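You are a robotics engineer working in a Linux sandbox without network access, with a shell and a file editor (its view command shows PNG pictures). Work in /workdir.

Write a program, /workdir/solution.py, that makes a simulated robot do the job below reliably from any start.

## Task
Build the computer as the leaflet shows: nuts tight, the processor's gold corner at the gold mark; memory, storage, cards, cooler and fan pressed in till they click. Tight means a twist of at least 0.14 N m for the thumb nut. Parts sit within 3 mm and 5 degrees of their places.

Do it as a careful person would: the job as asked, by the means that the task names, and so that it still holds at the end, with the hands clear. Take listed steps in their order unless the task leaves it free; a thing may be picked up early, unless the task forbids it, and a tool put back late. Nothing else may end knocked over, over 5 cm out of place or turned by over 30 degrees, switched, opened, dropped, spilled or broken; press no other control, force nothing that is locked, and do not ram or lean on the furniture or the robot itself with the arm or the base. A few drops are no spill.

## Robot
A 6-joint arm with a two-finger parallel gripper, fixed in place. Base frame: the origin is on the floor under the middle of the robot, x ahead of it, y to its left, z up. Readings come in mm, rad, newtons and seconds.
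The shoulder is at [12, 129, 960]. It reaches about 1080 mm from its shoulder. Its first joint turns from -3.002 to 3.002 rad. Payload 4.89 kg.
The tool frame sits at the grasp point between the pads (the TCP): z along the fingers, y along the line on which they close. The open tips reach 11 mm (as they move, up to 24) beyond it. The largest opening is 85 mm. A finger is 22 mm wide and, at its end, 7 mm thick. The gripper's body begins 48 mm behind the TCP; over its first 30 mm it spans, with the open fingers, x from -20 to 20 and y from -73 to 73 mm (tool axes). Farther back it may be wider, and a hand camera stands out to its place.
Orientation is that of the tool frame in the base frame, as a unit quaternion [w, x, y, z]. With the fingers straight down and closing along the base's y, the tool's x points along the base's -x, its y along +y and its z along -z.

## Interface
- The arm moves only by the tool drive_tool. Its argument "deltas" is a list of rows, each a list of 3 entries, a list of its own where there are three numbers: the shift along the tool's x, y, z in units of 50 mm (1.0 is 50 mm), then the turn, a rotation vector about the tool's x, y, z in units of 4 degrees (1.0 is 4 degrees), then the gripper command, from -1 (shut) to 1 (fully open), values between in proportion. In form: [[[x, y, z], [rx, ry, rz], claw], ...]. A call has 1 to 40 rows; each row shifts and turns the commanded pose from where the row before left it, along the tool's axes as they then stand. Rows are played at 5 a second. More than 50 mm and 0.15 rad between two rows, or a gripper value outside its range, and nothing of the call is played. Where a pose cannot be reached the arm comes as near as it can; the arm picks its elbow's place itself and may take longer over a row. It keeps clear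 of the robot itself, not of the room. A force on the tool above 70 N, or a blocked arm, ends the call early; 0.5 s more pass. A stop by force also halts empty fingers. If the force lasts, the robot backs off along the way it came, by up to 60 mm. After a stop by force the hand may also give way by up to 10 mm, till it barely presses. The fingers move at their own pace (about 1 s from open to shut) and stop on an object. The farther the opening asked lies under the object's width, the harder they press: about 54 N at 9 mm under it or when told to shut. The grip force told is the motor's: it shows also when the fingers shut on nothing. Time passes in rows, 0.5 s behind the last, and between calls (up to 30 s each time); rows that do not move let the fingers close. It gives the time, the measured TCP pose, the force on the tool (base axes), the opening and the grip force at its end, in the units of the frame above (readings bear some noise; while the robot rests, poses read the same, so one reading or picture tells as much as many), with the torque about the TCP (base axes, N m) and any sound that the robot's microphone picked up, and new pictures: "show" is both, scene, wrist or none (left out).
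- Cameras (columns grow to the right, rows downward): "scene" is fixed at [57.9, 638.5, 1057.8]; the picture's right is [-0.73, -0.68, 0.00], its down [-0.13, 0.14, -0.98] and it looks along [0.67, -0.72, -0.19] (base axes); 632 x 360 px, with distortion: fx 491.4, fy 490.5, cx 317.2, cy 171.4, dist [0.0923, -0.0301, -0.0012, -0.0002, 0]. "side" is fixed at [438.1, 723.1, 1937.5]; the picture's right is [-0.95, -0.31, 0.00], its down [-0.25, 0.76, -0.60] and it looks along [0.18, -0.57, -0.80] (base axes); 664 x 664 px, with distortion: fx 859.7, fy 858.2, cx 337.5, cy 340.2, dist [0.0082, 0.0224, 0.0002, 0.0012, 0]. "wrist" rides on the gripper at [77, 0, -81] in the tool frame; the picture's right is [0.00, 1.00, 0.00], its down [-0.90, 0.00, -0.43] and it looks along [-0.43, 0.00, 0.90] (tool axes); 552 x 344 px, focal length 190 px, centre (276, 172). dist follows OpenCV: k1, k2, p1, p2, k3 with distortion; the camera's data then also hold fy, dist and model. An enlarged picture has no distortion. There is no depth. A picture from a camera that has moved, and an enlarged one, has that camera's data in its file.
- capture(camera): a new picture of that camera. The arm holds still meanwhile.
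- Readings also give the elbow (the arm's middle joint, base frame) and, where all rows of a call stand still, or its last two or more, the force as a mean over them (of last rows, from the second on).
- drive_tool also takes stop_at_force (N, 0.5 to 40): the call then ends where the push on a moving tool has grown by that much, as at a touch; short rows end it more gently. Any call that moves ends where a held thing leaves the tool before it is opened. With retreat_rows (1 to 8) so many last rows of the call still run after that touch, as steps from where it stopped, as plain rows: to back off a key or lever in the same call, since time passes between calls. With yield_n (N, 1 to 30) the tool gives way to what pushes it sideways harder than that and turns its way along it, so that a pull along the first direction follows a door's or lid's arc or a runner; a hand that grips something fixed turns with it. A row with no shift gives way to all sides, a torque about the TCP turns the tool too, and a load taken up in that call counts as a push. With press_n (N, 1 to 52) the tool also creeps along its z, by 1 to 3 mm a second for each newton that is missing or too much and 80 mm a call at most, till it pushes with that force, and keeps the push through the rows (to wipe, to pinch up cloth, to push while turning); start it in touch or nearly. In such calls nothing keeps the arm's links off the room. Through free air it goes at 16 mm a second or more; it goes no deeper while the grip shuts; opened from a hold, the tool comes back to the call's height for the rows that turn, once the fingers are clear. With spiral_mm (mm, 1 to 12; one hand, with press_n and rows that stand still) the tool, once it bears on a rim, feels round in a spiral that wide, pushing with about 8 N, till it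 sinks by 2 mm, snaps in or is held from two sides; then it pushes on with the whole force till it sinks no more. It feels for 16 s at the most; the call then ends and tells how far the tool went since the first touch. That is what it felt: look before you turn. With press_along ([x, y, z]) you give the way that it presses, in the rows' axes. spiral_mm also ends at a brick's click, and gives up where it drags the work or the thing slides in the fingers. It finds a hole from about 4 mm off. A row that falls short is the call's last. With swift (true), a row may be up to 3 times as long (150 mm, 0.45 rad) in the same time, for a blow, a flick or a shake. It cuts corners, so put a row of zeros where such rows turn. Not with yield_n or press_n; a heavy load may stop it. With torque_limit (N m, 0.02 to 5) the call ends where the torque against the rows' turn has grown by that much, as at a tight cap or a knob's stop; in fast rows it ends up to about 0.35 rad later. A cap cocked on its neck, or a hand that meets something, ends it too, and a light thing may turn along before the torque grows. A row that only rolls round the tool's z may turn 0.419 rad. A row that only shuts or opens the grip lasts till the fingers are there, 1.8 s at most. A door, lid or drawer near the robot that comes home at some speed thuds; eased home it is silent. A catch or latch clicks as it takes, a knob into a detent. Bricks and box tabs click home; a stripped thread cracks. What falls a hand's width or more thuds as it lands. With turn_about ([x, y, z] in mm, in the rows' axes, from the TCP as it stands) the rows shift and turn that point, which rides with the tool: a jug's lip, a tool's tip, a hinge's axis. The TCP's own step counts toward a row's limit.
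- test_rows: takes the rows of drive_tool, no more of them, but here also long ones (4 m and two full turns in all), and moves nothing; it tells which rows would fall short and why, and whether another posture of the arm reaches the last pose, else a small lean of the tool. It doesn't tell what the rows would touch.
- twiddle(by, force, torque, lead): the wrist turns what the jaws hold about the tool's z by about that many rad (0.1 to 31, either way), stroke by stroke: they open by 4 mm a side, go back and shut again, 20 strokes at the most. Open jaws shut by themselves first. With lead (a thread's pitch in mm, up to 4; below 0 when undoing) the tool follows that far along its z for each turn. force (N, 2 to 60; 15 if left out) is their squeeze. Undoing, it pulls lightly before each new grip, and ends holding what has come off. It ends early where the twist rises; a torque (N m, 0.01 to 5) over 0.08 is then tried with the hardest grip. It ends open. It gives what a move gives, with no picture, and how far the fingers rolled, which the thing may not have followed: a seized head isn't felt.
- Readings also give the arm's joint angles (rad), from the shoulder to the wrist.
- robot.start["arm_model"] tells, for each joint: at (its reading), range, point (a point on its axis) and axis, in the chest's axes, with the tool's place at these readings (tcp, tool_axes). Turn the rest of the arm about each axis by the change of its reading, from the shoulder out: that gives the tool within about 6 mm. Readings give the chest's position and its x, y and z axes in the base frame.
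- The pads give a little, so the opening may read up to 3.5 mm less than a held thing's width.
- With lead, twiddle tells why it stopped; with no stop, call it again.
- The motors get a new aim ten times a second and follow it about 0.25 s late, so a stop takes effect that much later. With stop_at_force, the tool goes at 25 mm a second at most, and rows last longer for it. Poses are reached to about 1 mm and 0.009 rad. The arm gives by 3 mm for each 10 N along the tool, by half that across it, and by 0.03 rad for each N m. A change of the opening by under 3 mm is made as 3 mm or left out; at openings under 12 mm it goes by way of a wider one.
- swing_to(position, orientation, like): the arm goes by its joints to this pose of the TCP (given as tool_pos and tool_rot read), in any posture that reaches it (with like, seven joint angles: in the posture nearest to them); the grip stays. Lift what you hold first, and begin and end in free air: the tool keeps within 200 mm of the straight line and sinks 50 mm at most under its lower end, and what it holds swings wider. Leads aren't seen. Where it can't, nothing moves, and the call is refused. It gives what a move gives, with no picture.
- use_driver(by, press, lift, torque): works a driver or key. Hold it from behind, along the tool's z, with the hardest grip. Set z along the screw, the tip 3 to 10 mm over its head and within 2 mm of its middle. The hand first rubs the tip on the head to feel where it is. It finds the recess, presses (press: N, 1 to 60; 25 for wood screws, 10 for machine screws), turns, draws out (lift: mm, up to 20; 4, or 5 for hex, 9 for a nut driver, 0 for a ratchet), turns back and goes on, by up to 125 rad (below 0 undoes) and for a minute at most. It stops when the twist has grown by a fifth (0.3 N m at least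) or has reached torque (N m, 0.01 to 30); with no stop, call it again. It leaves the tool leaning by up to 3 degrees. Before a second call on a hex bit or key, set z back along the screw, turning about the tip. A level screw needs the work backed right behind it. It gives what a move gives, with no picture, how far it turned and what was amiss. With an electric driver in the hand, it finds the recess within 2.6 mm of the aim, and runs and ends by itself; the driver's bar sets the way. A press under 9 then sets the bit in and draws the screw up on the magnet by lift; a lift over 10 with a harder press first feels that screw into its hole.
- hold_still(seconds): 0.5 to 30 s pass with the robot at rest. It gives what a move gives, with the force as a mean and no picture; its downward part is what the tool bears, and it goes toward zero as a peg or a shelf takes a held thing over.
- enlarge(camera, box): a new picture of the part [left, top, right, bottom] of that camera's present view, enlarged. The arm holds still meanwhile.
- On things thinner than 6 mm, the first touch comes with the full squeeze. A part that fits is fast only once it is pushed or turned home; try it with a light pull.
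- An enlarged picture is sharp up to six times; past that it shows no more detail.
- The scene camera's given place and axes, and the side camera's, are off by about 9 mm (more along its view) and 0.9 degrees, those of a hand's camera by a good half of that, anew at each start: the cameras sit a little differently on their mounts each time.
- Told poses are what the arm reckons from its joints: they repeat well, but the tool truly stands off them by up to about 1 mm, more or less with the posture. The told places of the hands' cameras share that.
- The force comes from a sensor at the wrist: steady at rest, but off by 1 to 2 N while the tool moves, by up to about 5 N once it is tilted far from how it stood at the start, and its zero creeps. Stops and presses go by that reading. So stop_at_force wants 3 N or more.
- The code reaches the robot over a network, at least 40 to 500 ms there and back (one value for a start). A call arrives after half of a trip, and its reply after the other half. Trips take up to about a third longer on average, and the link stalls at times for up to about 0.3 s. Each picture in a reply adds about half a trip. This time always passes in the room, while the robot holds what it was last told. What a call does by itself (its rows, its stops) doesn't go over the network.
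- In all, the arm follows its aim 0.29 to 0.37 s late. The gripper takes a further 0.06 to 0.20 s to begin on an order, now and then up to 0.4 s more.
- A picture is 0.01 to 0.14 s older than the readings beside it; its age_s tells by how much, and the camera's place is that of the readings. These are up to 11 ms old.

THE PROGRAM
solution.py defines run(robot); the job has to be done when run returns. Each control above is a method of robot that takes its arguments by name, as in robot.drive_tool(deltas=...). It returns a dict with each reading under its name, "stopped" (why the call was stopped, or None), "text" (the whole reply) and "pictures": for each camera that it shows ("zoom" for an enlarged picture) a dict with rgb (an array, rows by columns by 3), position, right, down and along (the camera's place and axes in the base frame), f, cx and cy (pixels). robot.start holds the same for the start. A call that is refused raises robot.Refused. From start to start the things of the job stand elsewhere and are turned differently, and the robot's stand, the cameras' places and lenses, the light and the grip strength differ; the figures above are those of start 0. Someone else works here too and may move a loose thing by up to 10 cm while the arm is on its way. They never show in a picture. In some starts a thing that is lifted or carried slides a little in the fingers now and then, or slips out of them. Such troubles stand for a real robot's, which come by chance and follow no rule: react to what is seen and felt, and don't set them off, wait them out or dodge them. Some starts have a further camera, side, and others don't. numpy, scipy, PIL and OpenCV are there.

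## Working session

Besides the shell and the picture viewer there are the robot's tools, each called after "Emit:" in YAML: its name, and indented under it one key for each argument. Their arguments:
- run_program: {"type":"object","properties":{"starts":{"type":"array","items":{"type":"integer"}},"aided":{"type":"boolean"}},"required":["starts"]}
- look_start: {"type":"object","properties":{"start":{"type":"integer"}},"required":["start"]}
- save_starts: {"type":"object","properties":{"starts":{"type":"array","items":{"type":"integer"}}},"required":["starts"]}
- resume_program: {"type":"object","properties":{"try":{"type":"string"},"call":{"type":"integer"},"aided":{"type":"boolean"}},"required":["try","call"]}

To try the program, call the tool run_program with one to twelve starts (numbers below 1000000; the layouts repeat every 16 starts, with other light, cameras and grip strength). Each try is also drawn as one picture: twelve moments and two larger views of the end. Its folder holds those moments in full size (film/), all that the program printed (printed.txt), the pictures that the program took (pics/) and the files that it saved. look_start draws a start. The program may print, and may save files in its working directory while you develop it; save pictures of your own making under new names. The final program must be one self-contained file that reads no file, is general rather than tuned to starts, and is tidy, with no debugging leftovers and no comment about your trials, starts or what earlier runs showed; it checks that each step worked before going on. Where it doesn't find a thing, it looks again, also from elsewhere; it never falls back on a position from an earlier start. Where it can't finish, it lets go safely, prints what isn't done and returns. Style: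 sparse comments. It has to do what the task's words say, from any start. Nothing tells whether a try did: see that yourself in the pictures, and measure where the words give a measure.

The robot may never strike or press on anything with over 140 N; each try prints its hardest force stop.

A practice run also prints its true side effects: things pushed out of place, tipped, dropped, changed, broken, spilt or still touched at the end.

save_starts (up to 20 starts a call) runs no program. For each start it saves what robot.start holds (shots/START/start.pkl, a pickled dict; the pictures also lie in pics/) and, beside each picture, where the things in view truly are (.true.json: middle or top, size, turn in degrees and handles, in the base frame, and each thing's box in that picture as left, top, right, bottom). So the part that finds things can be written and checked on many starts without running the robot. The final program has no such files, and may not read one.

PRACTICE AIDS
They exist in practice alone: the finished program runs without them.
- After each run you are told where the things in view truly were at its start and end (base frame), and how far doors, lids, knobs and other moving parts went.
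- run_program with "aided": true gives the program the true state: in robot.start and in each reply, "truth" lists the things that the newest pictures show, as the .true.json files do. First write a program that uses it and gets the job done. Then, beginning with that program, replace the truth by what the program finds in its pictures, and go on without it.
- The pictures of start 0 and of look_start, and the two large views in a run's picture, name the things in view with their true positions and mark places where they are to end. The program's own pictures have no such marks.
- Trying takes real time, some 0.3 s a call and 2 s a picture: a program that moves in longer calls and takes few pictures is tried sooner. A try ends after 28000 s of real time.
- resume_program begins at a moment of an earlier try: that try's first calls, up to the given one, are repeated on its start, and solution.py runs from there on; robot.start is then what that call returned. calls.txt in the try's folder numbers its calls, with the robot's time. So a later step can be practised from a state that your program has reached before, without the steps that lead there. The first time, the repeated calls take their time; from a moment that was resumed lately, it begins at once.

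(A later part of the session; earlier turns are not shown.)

View /tmp/a.png

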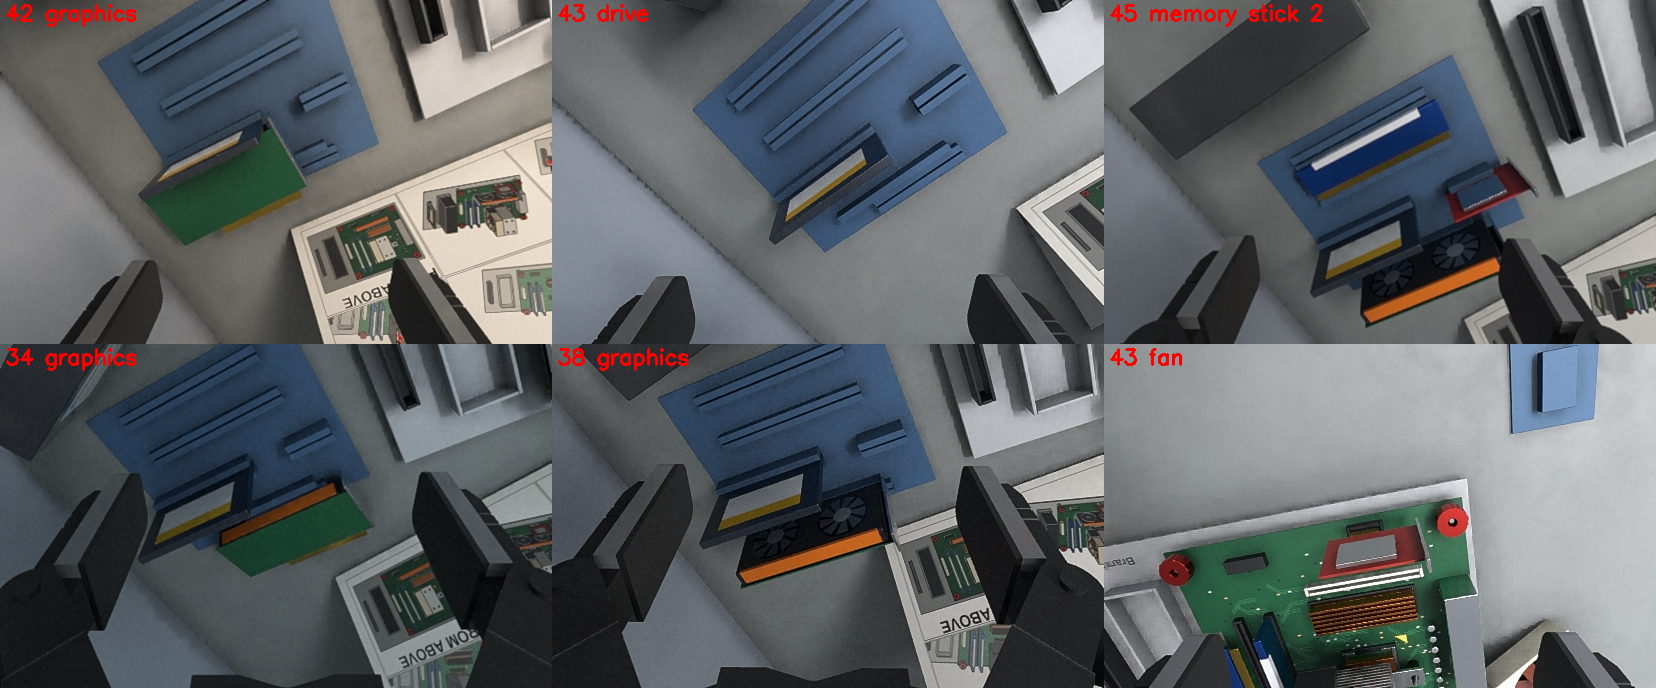

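```bash
cd /workdir && wc -l src/*.py && cat src/a_base.py src/b_vision.py
```

```text
    91 src/a_base.py
   394 src/b_vision.py
   237 src/c_parts.py
   308 src/d_arm.py
   215 src/e_bench.py
   188 src/f_grips.py
   390 src/g_hands.py
   391 src/h_job.py
    63 src/z_dev.py
  2277 total
"""Builds the computer of the leaflet. Lengths are in mm, angles in rad, poses are 4x4 matrices."""
import copy
import functools

import cv2
import numpy as np
from scipy.spatial.transform import Rotation

X, Y, Z = np.eye(3)
DEG = np.pi / 180


class Failed(Exception):
    """A step that could not be done."""


class Lost(Failed):
    """The held part has left the jaws."""


def unit(v):
    return v / np.linalg.norm(v, axis=-1, keepdims=True)


def cross(a, b):
    return np.array([a[1] * b[2] - a[2] * b[1], a[2] * b[0] - a[0] * b[2], a[0] * b[1] - a[1] * b[0]])


def pose(p=(0, 0, 0), rotation=None):
    T = np.eye(4)
    T[:3, 3] = p
    if rotation is not None:
        T[:3, :3] = rotation
    return T


def shift(x=0.0, y=0.0, z=0.0):
    return pose((x, y, z))


def turn(axis, angle=1.0):
    return pose(rotation=Rotation.from_rotvec(np.asarray(axis, float) * angle).as_matrix())


def flat(x, y, z, yaw):
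    return shift(x, y, z) @ turn(Z, yaw)


def rigid(T):
    return pose(T[:3, 3], Rotation.from_matrix(T[:3, :3]).as_matrix())


def inv(T):
    return pose(-T[:3, :3].T @ T[:3, 3], T[:3, :3].T)


def apply(T, points):
    return np.asarray(points, float) @ T[:3, :3].T + T[:3, 3]


def nudge(six):
    return pose(six[:3], Rotation.from_rotvec(six[3:]).as_matrix())


def as_six(T):
    return np.r_[T[:3, 3], Rotation.from_matrix(T[:3, :3]).as_rotvec()]


def yaw_of(T):
    return np.arctan2(T[1, 0], T[0, 0])


def wrap(angle, period=2 * np.pi):
    return (angle + period / 2) % period - period / 2


def gap(A, B):
    """Distance and angle between two poses."""
    d = as_six(inv(A) @ B)
    return np.linalg.norm(d[:3]), np.linalg.norm(d[3:])


def raised(T, height):
    return shift(z=height) @ T


def blend(A, B, t):
    rotation = A[:3, :3] @ Rotation.from_rotvec(as_six(inv(A) @ B)[3:] * t).as_matrix()
    return pose(A[:3, 3] * (1 - t) + B[:3, 3] * t, rotation)


# ---------------------------------------------------------------- models and pictures

RED, BROWN, COPPER, GOLD, GREEN, BLUE, NAVY, BLACK, DARK, PALE = range(10)


class Shape:
    """Edge samples of a part, spots of known colour, and the boxes that make up its body."""

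    def __init__(self, step=2.0):
        self.step = step
        self.points, self.tangents, self.bulge = np.zeros((0, 3)), np.zeros((0, 3)), np.zeros(0)
        self.low, self.high = np.zeros((0, 3)), np.zeros((0, 3))
        self.spots, self.colours = np.zeros((0, 3)), np.zeros(0, int)

    def add(self, points, tangents, bulge=0.0):
        self.points = np.vstack([self.points, points])
        self.tangents = np.vstack([self.tangents, np.broadcast_to(tangents, points.shape)])
        self.bulge = np.r_[self.bulge, np.full(len(points), bulge)]
        return self

    def line(self, a, b, bulge=0.0):
        a, b = np.array(a, float), np.array(b, float)
        length = np.linalg.norm(b - a)
        if length > 2.5:
            t = np.linspace(1 / length, 1 - 1 / length, max(2, int(length / self.step)))
            self.add(a + t[:, None] * (b - a), (b - a) / length, bulge)
        return self

    def loop(self, corners):
        for a, b in zip(corners, corners[1:] + corners[:1]):
            self.line(a, b)
        return self

    def rect(self, x0, x1, y0, y1, z):
        return self.loop([(x0, y0, z), (x1, y0, z), (x1, y1, z), (x0, y1, z)])

    def circle(self, centre, radius, u=X, v=Y):
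        a = np.linspace(0, 2 * np.pi, max(16, int(2 * np.pi * radius / self.step)), endpoint=False)[:, None]
        return self.add(centre + radius * (np.cos(a) * u + np.sin(a) * v), np.cos(a) * v - np.sin(a) * u)

    def solid(self, x0, x1, y0, y1, z0, z1):
        self.low = np.vstack([self.low, (x0, y0, z0)])
        self.high = np.vstack([self.high, (x1, y1, z1)])
        return self

    def box(self, x0, x1, y0, y1, z0, z1, foot=True):
        self.rect(x0, x1, y0, y1, z1)
        if foot:
            self.rect(x0, x1, y0, y1, z0)
        for x in (x0, x1):
            for y in (y0, y1):
                self.line((x, y, z0), (x, y, z1))
        return self.solid(x0, x1, y0, y1, z0, z1)

    def walls(self, x, y, dx, dy, wall, z0, z1):
        """A rim around an opening that reaches dx and dy either way from (x, y)."""
        x0, x1, y0, y1 = x - dx - wall, x + dx + wall, y - dy - wall, y + dy + wall
        self.rect(x0, x1, y0, y1, z1).rect(x0, x1, y0, y1, z0).rect(x - dx, x + dx, y - dy, y + dy, z1)
        self.solid(x0, x - dx, y0, y1, z0, z1).solid(x + dx, x1, y0, y1, z0, z1)
        return self.solid(x0, x1, y0, y - dy, z0, z1).solid(x0, x1, y + dy, y1, z0, z1)

    def rod(self, x, y, z0, z1, radius):
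        for bulge in (radius, -radius):
            self.line((x, y, z0), (x, y, z1), bulge)
        return self

    def drum(self, x, y, z0, z1, radius, foot=True):
        self.rod(x, y, z0, z1, radius).circle((x, y, z1), radius)
        if foot:
            self.circle((x, y, z0), radius)
        for a in np.radians([15, 35, 55, 75]):
            dx, dy = radius * np.cos(a), radius * np.sin(a)
            self.solid(x - dx, x + dx, y - dy, y + dy, z0, z1)
        return self

    def paint(self, colour, xs, ys, zs):
        spots = np.stack(np.meshgrid(xs, ys, zs), -1).reshape(-1, 3)
        self.spots, self.colours = np.vstack([self.spots, spots]), np.r_[self.colours, np.full(len(spots), colour)]
        return self

    def include(self, other, offset):
        for name in ('points', 'low', 'high', 'spots'):
            setattr(self, name, np.vstack([getattr(self, name), getattr(other, name) + offset]))
        for name in ('tangents', 'bulge', 'colours'):
            setattr(self, name, np.concatenate([getattr(self, name), getattr(other, name)]))
        return self

    @property
    def middle(self):
        volumes = np.prod(self.high - self.low, axis=1)
        return volumes @ (self.low + self.high) / 2 / volumes.sum()

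    def corners(self, T):
        mix = np.array(list(np.ndindex(2, 2, 2)))[:, None]
        return apply(T, (self.low * mix + self.high * (1 - mix)).reshape(-1, 3))

    def boxes(self, T):
        """Rows of centre, three axes and half sizes, for the solids at this pose."""
        axes = np.broadcast_to(T[:3, :3].T, (len(self.low), 3, 3))
        centres, halves = apply(T, (self.low + self.high) / 2), (self.high - self.low) / 2
        return np.concatenate([centres[:, None], axes, halves[:, None]], 1)

    def hides(self, eye, points, margin=-0.15):
        """Which of the points are out of sight from the eye, all in the shape's frame."""
        if not len(self.low) or not len(points):
            return np.zeros(len(points), bool)
        ray = (points - eye)[:, None, :]
        ray = np.where(np.abs(ray) < 1e-9, 1e-9, ray)
        a, b = (self.low - margin - eye) / ray, (self.high + margin - eye) / ray
        near, far = np.minimum(a, b).max(2), np.maximum(a, b).min(2)
        return ((near < far) & (near < 1) & (far > 0)).any(1)


def camera_pose(picture):
    return rigid(pose(picture['position'], np.stack([picture[k] for k in ('right', 'down', 'along')], 1)))


class View:
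    """A picture with its camera. The mount corrects the camera's told place, white its colour cast.
    Screens are the robot's own bodies, as (shape, pose) pairs."""

    def __init__(self, picture, tool, screens, mount, white):
        self.rgb = np.ascontiguousarray(picture['rgb'])
        self.f, self.centre = float(picture['f']), np.float32([picture['cx'], picture['cy']]) - 0.5
        self.told, self.tool, self.screens, self.mount, self.white = camera_pose(picture), tool, screens, mount, white
        self.size = np.array(self.rgb.shape[1::-1])
        self.blurred = {}

    @property
    def camera(self):
        return self.told @ self.mount

    def from_tool(self):
        """The same view in the tool's frame, in which a held part stands still."""
        view, back = copy.copy(self), inv(self.tool)
        view.told, view.tool, view.screens = back @ self.told, np.eye(4), [(s, back @ T) for s, T in self.screens]
        return view

    def pixels(self, local):
        return self.f * local[..., :2] / np.maximum(local[..., 2:], 1) + self.centre

    def project(self, points):
        return self.pixels(apply(inv(self.camera), points))

    def on_level(self, uv, z):
        camera = self.camera
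        uv = (np.asarray(uv, float) - self.centre) / self.f
        ray = np.concatenate([uv, np.ones(uv.shape[:-1] + (1,))], -1) @ camera[:3, :3].T
        return camera[:3, 3] + ray * (z - camera[2, 3]) / ray[..., 2:]

    def inside(self, uv, border=0):
        u, v, (right, bottom) = uv[..., 0], uv[..., 1], self.size - 1 - border
        return (u >= border) & (v >= border) & (u <= right) & (v <= bottom)

    def sample(self, uv, blur=0.7):
        """Colours at these pixels, on a scale that lifts the dark ones."""
        if blur not in self.blurred:
            self.blurred[blur] = cv2.GaussianBlur(16 * np.sqrt(self.rgb.astype(np.float32) + 8), (0, 0), blur)
        flat_uv = uv.reshape(-1, 2).astype(np.float32)
        grid = np.zeros((-(-len(flat_uv) // 1024) * 1024, 2), np.float32)
        grid[:len(flat_uv)] = flat_uv
        colours = cv2.remap(self.blurred[blur], grid.reshape(-1, 1024, 2), None, cv2.INTER_LINEAR,
                            borderMode=cv2.BORDER_REPLICATE)
        return colours.reshape(-1, 3)[:len(flat_uv)].reshape(uv.shape[:-1] + (3,))

    def masks(self):
        rgb = cv2.GaussianBlur(self.rgb / (255 * self.white), (0, 0), 0.7).astype(np.float32)
        hue, rich, bright = cv2.split(cv2.cvtColor(rgb, cv2.COLOR_RGB2HSV))
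        hue, usual = (hue + 30) % 360 - 30, np.percentile(bright, 65)
        rich = rich * (bright > 0.06)
        bands = [(-20, 6, 0.3), (2, 17, 0.3), (12, 35, 0.35), (33, 68, 0.22), (100, 175, 0.22), (190, 250, 0.28),
                 (210, 250, 0.66)]
        masks = [(hue > low) & (hue < high) & (rich > least) for low, high, least in bands]
        masks += [(bright < share * usual) & (rich < 0.4) for share in (0.45, 0.72)]
        return np.array(masks + [(bright > 0.95 * usual) & (rich < 0.25)])

    def coloured(self, uv, colours):
        u, v = np.moveaxis(np.clip(np.rint(uv), 0, self.size - 1).astype(int), -1, 0)
        return self.masks[colours, v, u] & self.inside(uv)

    def blobs(self, colour, level, least, most):
        """Middles, on that level, of the patches of a colour whose area lies between least and most."""
        mask = self.masks[colour].astype(np.uint8)
        scale = (self.camera[2, 3] - level) / self.f
        kernel = np.ones((1 + 2 * int(np.sqrt(least) / scale / 8),) * 2, np.uint8)
        mask = cv2.morphologyEx(cv2.morphologyEx(mask, cv2.MORPH_CLOSE, kernel), cv2.MORPH_OPEN, kernel)
        found = []
        for contour in cv2.findContours(mask, cv2.RETR_LIST, cv2.CHAIN_APPROX_NONE)[0]:
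            if len(contour) < 5 or cv2.contourArea(contour, True) > 0:
                continue
            rim = self.on_level(contour[:, 0], level)
            if np.all((rim - self.camera[:3, 3]) @ self.camera[:3, 2] > 0):
                middle, sides, _ = cv2.minAreaRect(rim[:, :2].astype(np.float32))
                if least < (sides[0] + scale) * (sides[1] + scale) < most:
                    found.append(np.r_[middle, level])
        return found

    def blocked(self, points, others=()):
        """Which points the robot or the other (shape, pose) pairs cover."""
        hidden = np.zeros(len(points), bool)
        for shape, T, margin in [(*thing, 0.3) for thing in self.screens] + [(*thing, -0.1) for thing in others]:
            back = inv(T)
            hidden |= shape.hides(apply(back, self.camera[:3, 3]), apply(back, points), margin)
        return hidden

    def outline(self, shape, T, others=()):
        """The shape's edge points and tangents that this view should show, in the shape's frame."""
        eye = apply(inv(T), self.camera[:3, 3])
        side = np.cross(shape.tangents, unit(shape.points - eye))
        slant = np.linalg.norm(side, axis=1)
        points = shape.points + shape.bulge[:, None] * side / np.maximum(slant, 1e-6)[:, None]
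        local = apply(inv(self.camera) @ T, points)
        keep = np.flatnonzero(self.inside(self.pixels(local), 4) & (local[:, 2] > 20) & (slant > 0.25))
        keep = keep[~shape.hides(eye, points[keep])]
        keep = keep[~self.blocked(apply(T, points[keep]), others)]
        return points[keep], shape.tangents[keep]

    def spots(self, shape, T, others=()):
        """The shape's coloured spots that this view should show, and their colours."""
        local = apply(inv(self.camera) @ T, shape.spots)
        keep = self.inside(self.pixels(local), 2) & (local[:, 2] > 20)
        keep &= ~shape.hides(apply(inv(T), self.camera[:3, 3]), shape.spots)
        keep &= ~self.blocked(apply(T, shape.spots), others)
        return shape.spots[keep], shape.colours[keep]

    def edges_near(self, T, points, tangents, reach):
        """Pixel, normal, mm per pixel, and offsets and strengths of the edges that cross each normal."""
        to_camera = inv(self.camera) @ T
        local = apply(to_camera, points)
        uv = self.pixels(local)
        along = unit(self.pixels(apply(to_camera, points + 0.2 * tangents)) - uv)
        normal = along[:, ::-1] * (1, -1)
        scale = local[:, 2] / self.f
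        half = int(np.clip(reach / np.median(scale), 3, 60)) + 2
        steps = np.arange(-half, half + 1.0)
        spread = np.linspace(-1, 1, 5)[:, None] * np.clip(0.7 / np.median(scale), 1, 4)
        profile = self.sample(uv[:, None, None] + steps[:, None, None] * normal[:, None, None]
                              + spread * along[:, None, None]).mean(2)
        slope = np.linalg.norm(profile[:, 2:] - profile[:, :-2], axis=2) / 2
        a, b, c = slope[:, :-2], slope[:, 1:-1], slope[:, 2:]
        peak = (b > a) & (b >= c) & (b > 2.0)
        offset = steps[2:-2] + 0.5 * (a - c) / np.minimum(a - 2 * b + c, -1e-6)
        peak &= self.inside(uv[:, None] + offset[..., None] * normal[:, None], 1.5)
        return uv, normal, scale, offset, np.where(peak, b, 0)


PLANAR = (50, 50, 1e-3, 1e-6, 1e-6, 1)
FREE = (50, 50, 20, 0.3, 0.3, 1)


class Fit:
    """A shape's pose, fitted to the edges in some views. Slack is how far each of its six coordinates may stray."""

    def __init__(self, shape, T, views, slack=PLANAR, others=(), frame=None):
        self.shape, self.T, self.views, self.others = shape, T, views, others
        self.frame = np.eye(4) if frame is None else frame
        self.start, self.slack = T, np.array(slack, float)
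        self.seen, self.support, self.sigma = 0, 0.0, np.full(6, np.inf)

    def measure(self, reach):
        self.marks = []
        for view in self.views:
            points, tangents = view.outline(self.shape, self.T, self.others)
            if len(points):
                self.marks.append((view, points) + view.edges_near(self.T, points, tangents, reach))

    def equations(self, width):
        """Normal equations for the pose (first six) and the camera's mount (last six)."""
        H, g, self.hits = np.zeros((12, 12)), np.zeros(12), []
        for view, points, uv, normal, scale, offset, strength in self.marks:
            to_camera = inv(view.camera) @ self.T
            local = apply(to_camera, points)
            miss = (offset - ((view.pixels(local) - uv) * normal).sum(1)[:, None]) * scale[:, None]
            spread = np.maximum(width, 0.7 * scale)[:, None]
            weight = strength / (strength + 6) * np.exp(-0.5 * (miss / spread) ** 2)
            rows = np.arange(len(points))
            best = weight.argmax(1)
            miss, weight = miss[rows, best], weight[rows, best]
            pull = np.c_[normal, -(normal * local[:, :2]).sum(1) / local[:, 2]]
            own = pull @ to_camera[:3, :3] @ self.frame[:3, :3]
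            J = np.c_[own, np.cross(apply(inv(self.frame), points), own), -pull, -np.cross(local, pull)]
            trust = weight / np.maximum(0.5, 1.5 * scale) ** 2
            H += J.T @ (J * trust[:, None])
            g += J.T @ (miss * trust)
            self.hits.append(np.minimum(1, weight / 0.3) * (np.abs(miss) < np.maximum(0.5, 1.2 * scale)))
        self.seen = sum(map(len, self.hits))
        self.support = sum(hits.sum() for hits in self.hits) / max(self.seen, 1)
        strayed = as_six(inv(self.start @ self.frame) @ self.T @ self.frame)
        H[:6, :6] += np.diag(self.slack ** -2)
        g[:6] -= strayed / self.slack ** 2
        return H, g

    def move(self, six):
        self.T = rigid(self.T @ self.frame @ nudge(six) @ inv(self.frame))

    def refine(self, widths=(1.0, 0.5, 0.3)):
        for width in widths:
            self.measure(3 * width + 0.5)
            for _ in range(6):
                H, g = self.equations(width)
                self.move(np.linalg.solve(H[:6, :6], g[:6]))
        self.sigma = np.sqrt(np.diag(np.linalg.inv(H[:6, :6])))
        return self

    def colour_match(self):
        hits = [view.coloured(view.project(apply(self.T, spots)), colours)
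                for view in self.views for spots, colours in [view.spots(self.shape, self.T, self.others)]]
        return (np.concatenate(hits).sum() + 0.5) / (sum(map(len, hits)) + 1)

    def quality(self):
        return self.support * np.sqrt(self.colour_match()) * min(1, self.seen / (0.3 * len(self.shape.points)))

    def evidence(self, other):
        """The support among those edges that would show elsewhere in the other fit."""
        total, count = 4.0, 8
        for (view, points, _, normal, scale, _, _), hits in zip(self.marks, self.hits):
            moved = view.project(apply(other.T, points)) - view.project(apply(self.T, points))
            telling = np.abs((moved * normal).sum(1)) * scale > 0.8
            total, count = total + hits[telling].sum(), count + telling.sum()
        return total / count

    def search(self, spans, grain):
        """Moves to the best pose on a grid that reaches spans either way in each of the six coordinates."""
        self.score = 0.0
        sights = [(view, *view.outline(self.shape, self.T, self.others), *view.spots(self.shape, self.T, self.others))
                  for view in self.views]
        sights = [s for s in sights if len(s[1]) > 3]
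        if not sights:
            return self
        arm = np.sqrt(np.mean(apply(inv(self.frame), np.vstack([s[1] for s in sights])) ** 2) * 3)
        axes = [np.linspace(-s, s, 2 * int(np.ceil(s * (arm if k > 2 else 1) / grain)) + 1)
                for k, s in enumerate(spans)]
        grid = np.stack(np.meshgrid(*axes, indexing='ij'), -1).reshape(-1, 6).astype(np.float32)
        turns = Rotation.from_rotvec(grid[:, 3:]).as_matrix().astype(np.float32)
        edges, colour = np.zeros((2, len(grid)))
        total, used, painted = sum(len(s[1]) for s in sights), 0, 0
        for view, points, tangents, spots, colours in sights:
            pick = np.linspace(0, len(points) - 1, min(len(points), 3 + 200 * len(points) // total)).astype(int)
            used, painted = used + len(pick), painted + len(spots)
            to_camera = (inv(view.camera) @ self.T @ self.frame).astype(np.float32)
            points, spots = (apply(inv(self.frame), p).astype(np.float32) for p in (points[pick], spots))
            tangents = (tangents[pick] @ self.frame[:3, :3]).astype(np.float32)
            blur = max(0.8, round(grain * view.f / np.median(apply(to_camera, points)[:, 2])) / 2)
            for i in range(0, len(grid), 500):
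                R = (to_camera[:3, :3] @ turns[i:i + 500]).transpose(0, 2, 1)
                origin = (grid[i:i + 500, :3] @ to_camera[:3, :3].T + to_camera[:3, 3])[:, None]
                local = points @ R + origin
                uv = view.pixels(local)
                along = view.pixels(local + tangents @ R) - uv
                normal = along[..., ::-1] * np.float32([blur, -blur]) / np.hypot(along[..., :1], along[..., 1:] + 1e-6)
                step = view.sample(uv + normal, blur) - view.sample(uv - normal, blur)
                step = np.sqrt(np.einsum('...k,...k', step, step))
                edges[i:i + 500] += (step / (step + 15) * view.inside(uv)).sum(1)
                colour[i:i + 500] += view.coloured(view.pixels(spots @ R + origin), colours).sum(1)
        score = edges / used + 0.4 * colour / (painted + 2)
        self.score = score.max()
        self.move(grid[score.argmax()].astype(float))
        return self


def calibrate(fit, mount):
    """Fits the pose and, in place, the mount that the views share. Each view first finds its edges alone."""
    alone = [Fit(fit.shape, fit.T, [view], (20, 20, 10, 0.02, 0.02, 0.03), fit.others) for view in fit.views]
    alone = [f.search((15, 15, 8, 0, 0, 0.015), 3).refine((2, 1, 0.5)) for f in alone]
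    fit.marks = [mark for f in alone if f.support > 0.6 for mark in f.marks]
    slack = np.array([8, 8, 8, 0.02, 0.02, 0.02])
    for width in (20, 5, 2, 1, 0.5, 0.3):
        if width < 2:
            fit.measure(3 * width + 0.5)
        for _ in range(6):
            H, g = fit.equations(width)
            H[6:, 6:] += np.diag(slack ** -2)
            g[6:] -= as_six(mount) / slack ** 2
            step = np.linalg.solve(H, g)
            fit.move(step[:6])
            mount[:] = mount @ nudge(step[6:])
    return fit


def register(view, shape, T, point, span, others):
    """Corrects, in place, the mount of a far view so that it shows the shape at T; False if it doesn't fit."""
    frame = inv(T) @ pose(point, view.camera[:3, :3])
    fit = Fit(shape, T, [view], (span, span, span / 2) + (span / 1500,) * 3, others, frame)
    if span > 10:
        fit.search((span, span, 0, 0, 0, 0.02), 3).refine((3, 2))
    fit.search((2, 2, 0, 0, 0, 0), 0.7).refine()
    say('register', (as_six(inv(T @ frame) @ fit.T @ frame) * (1, 1, 1, 1e3, 1e3, 1e3)).round(1), 'sup %.2f' % fit.support, fit.seen)  # dev
    fits = bool(fit.support > 0.6 and fit.seen > 40)
    if fits:
        view.mount[:] = inv(view.told) @ T @ inv(fit.T) @ view.camera
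    return fits
```

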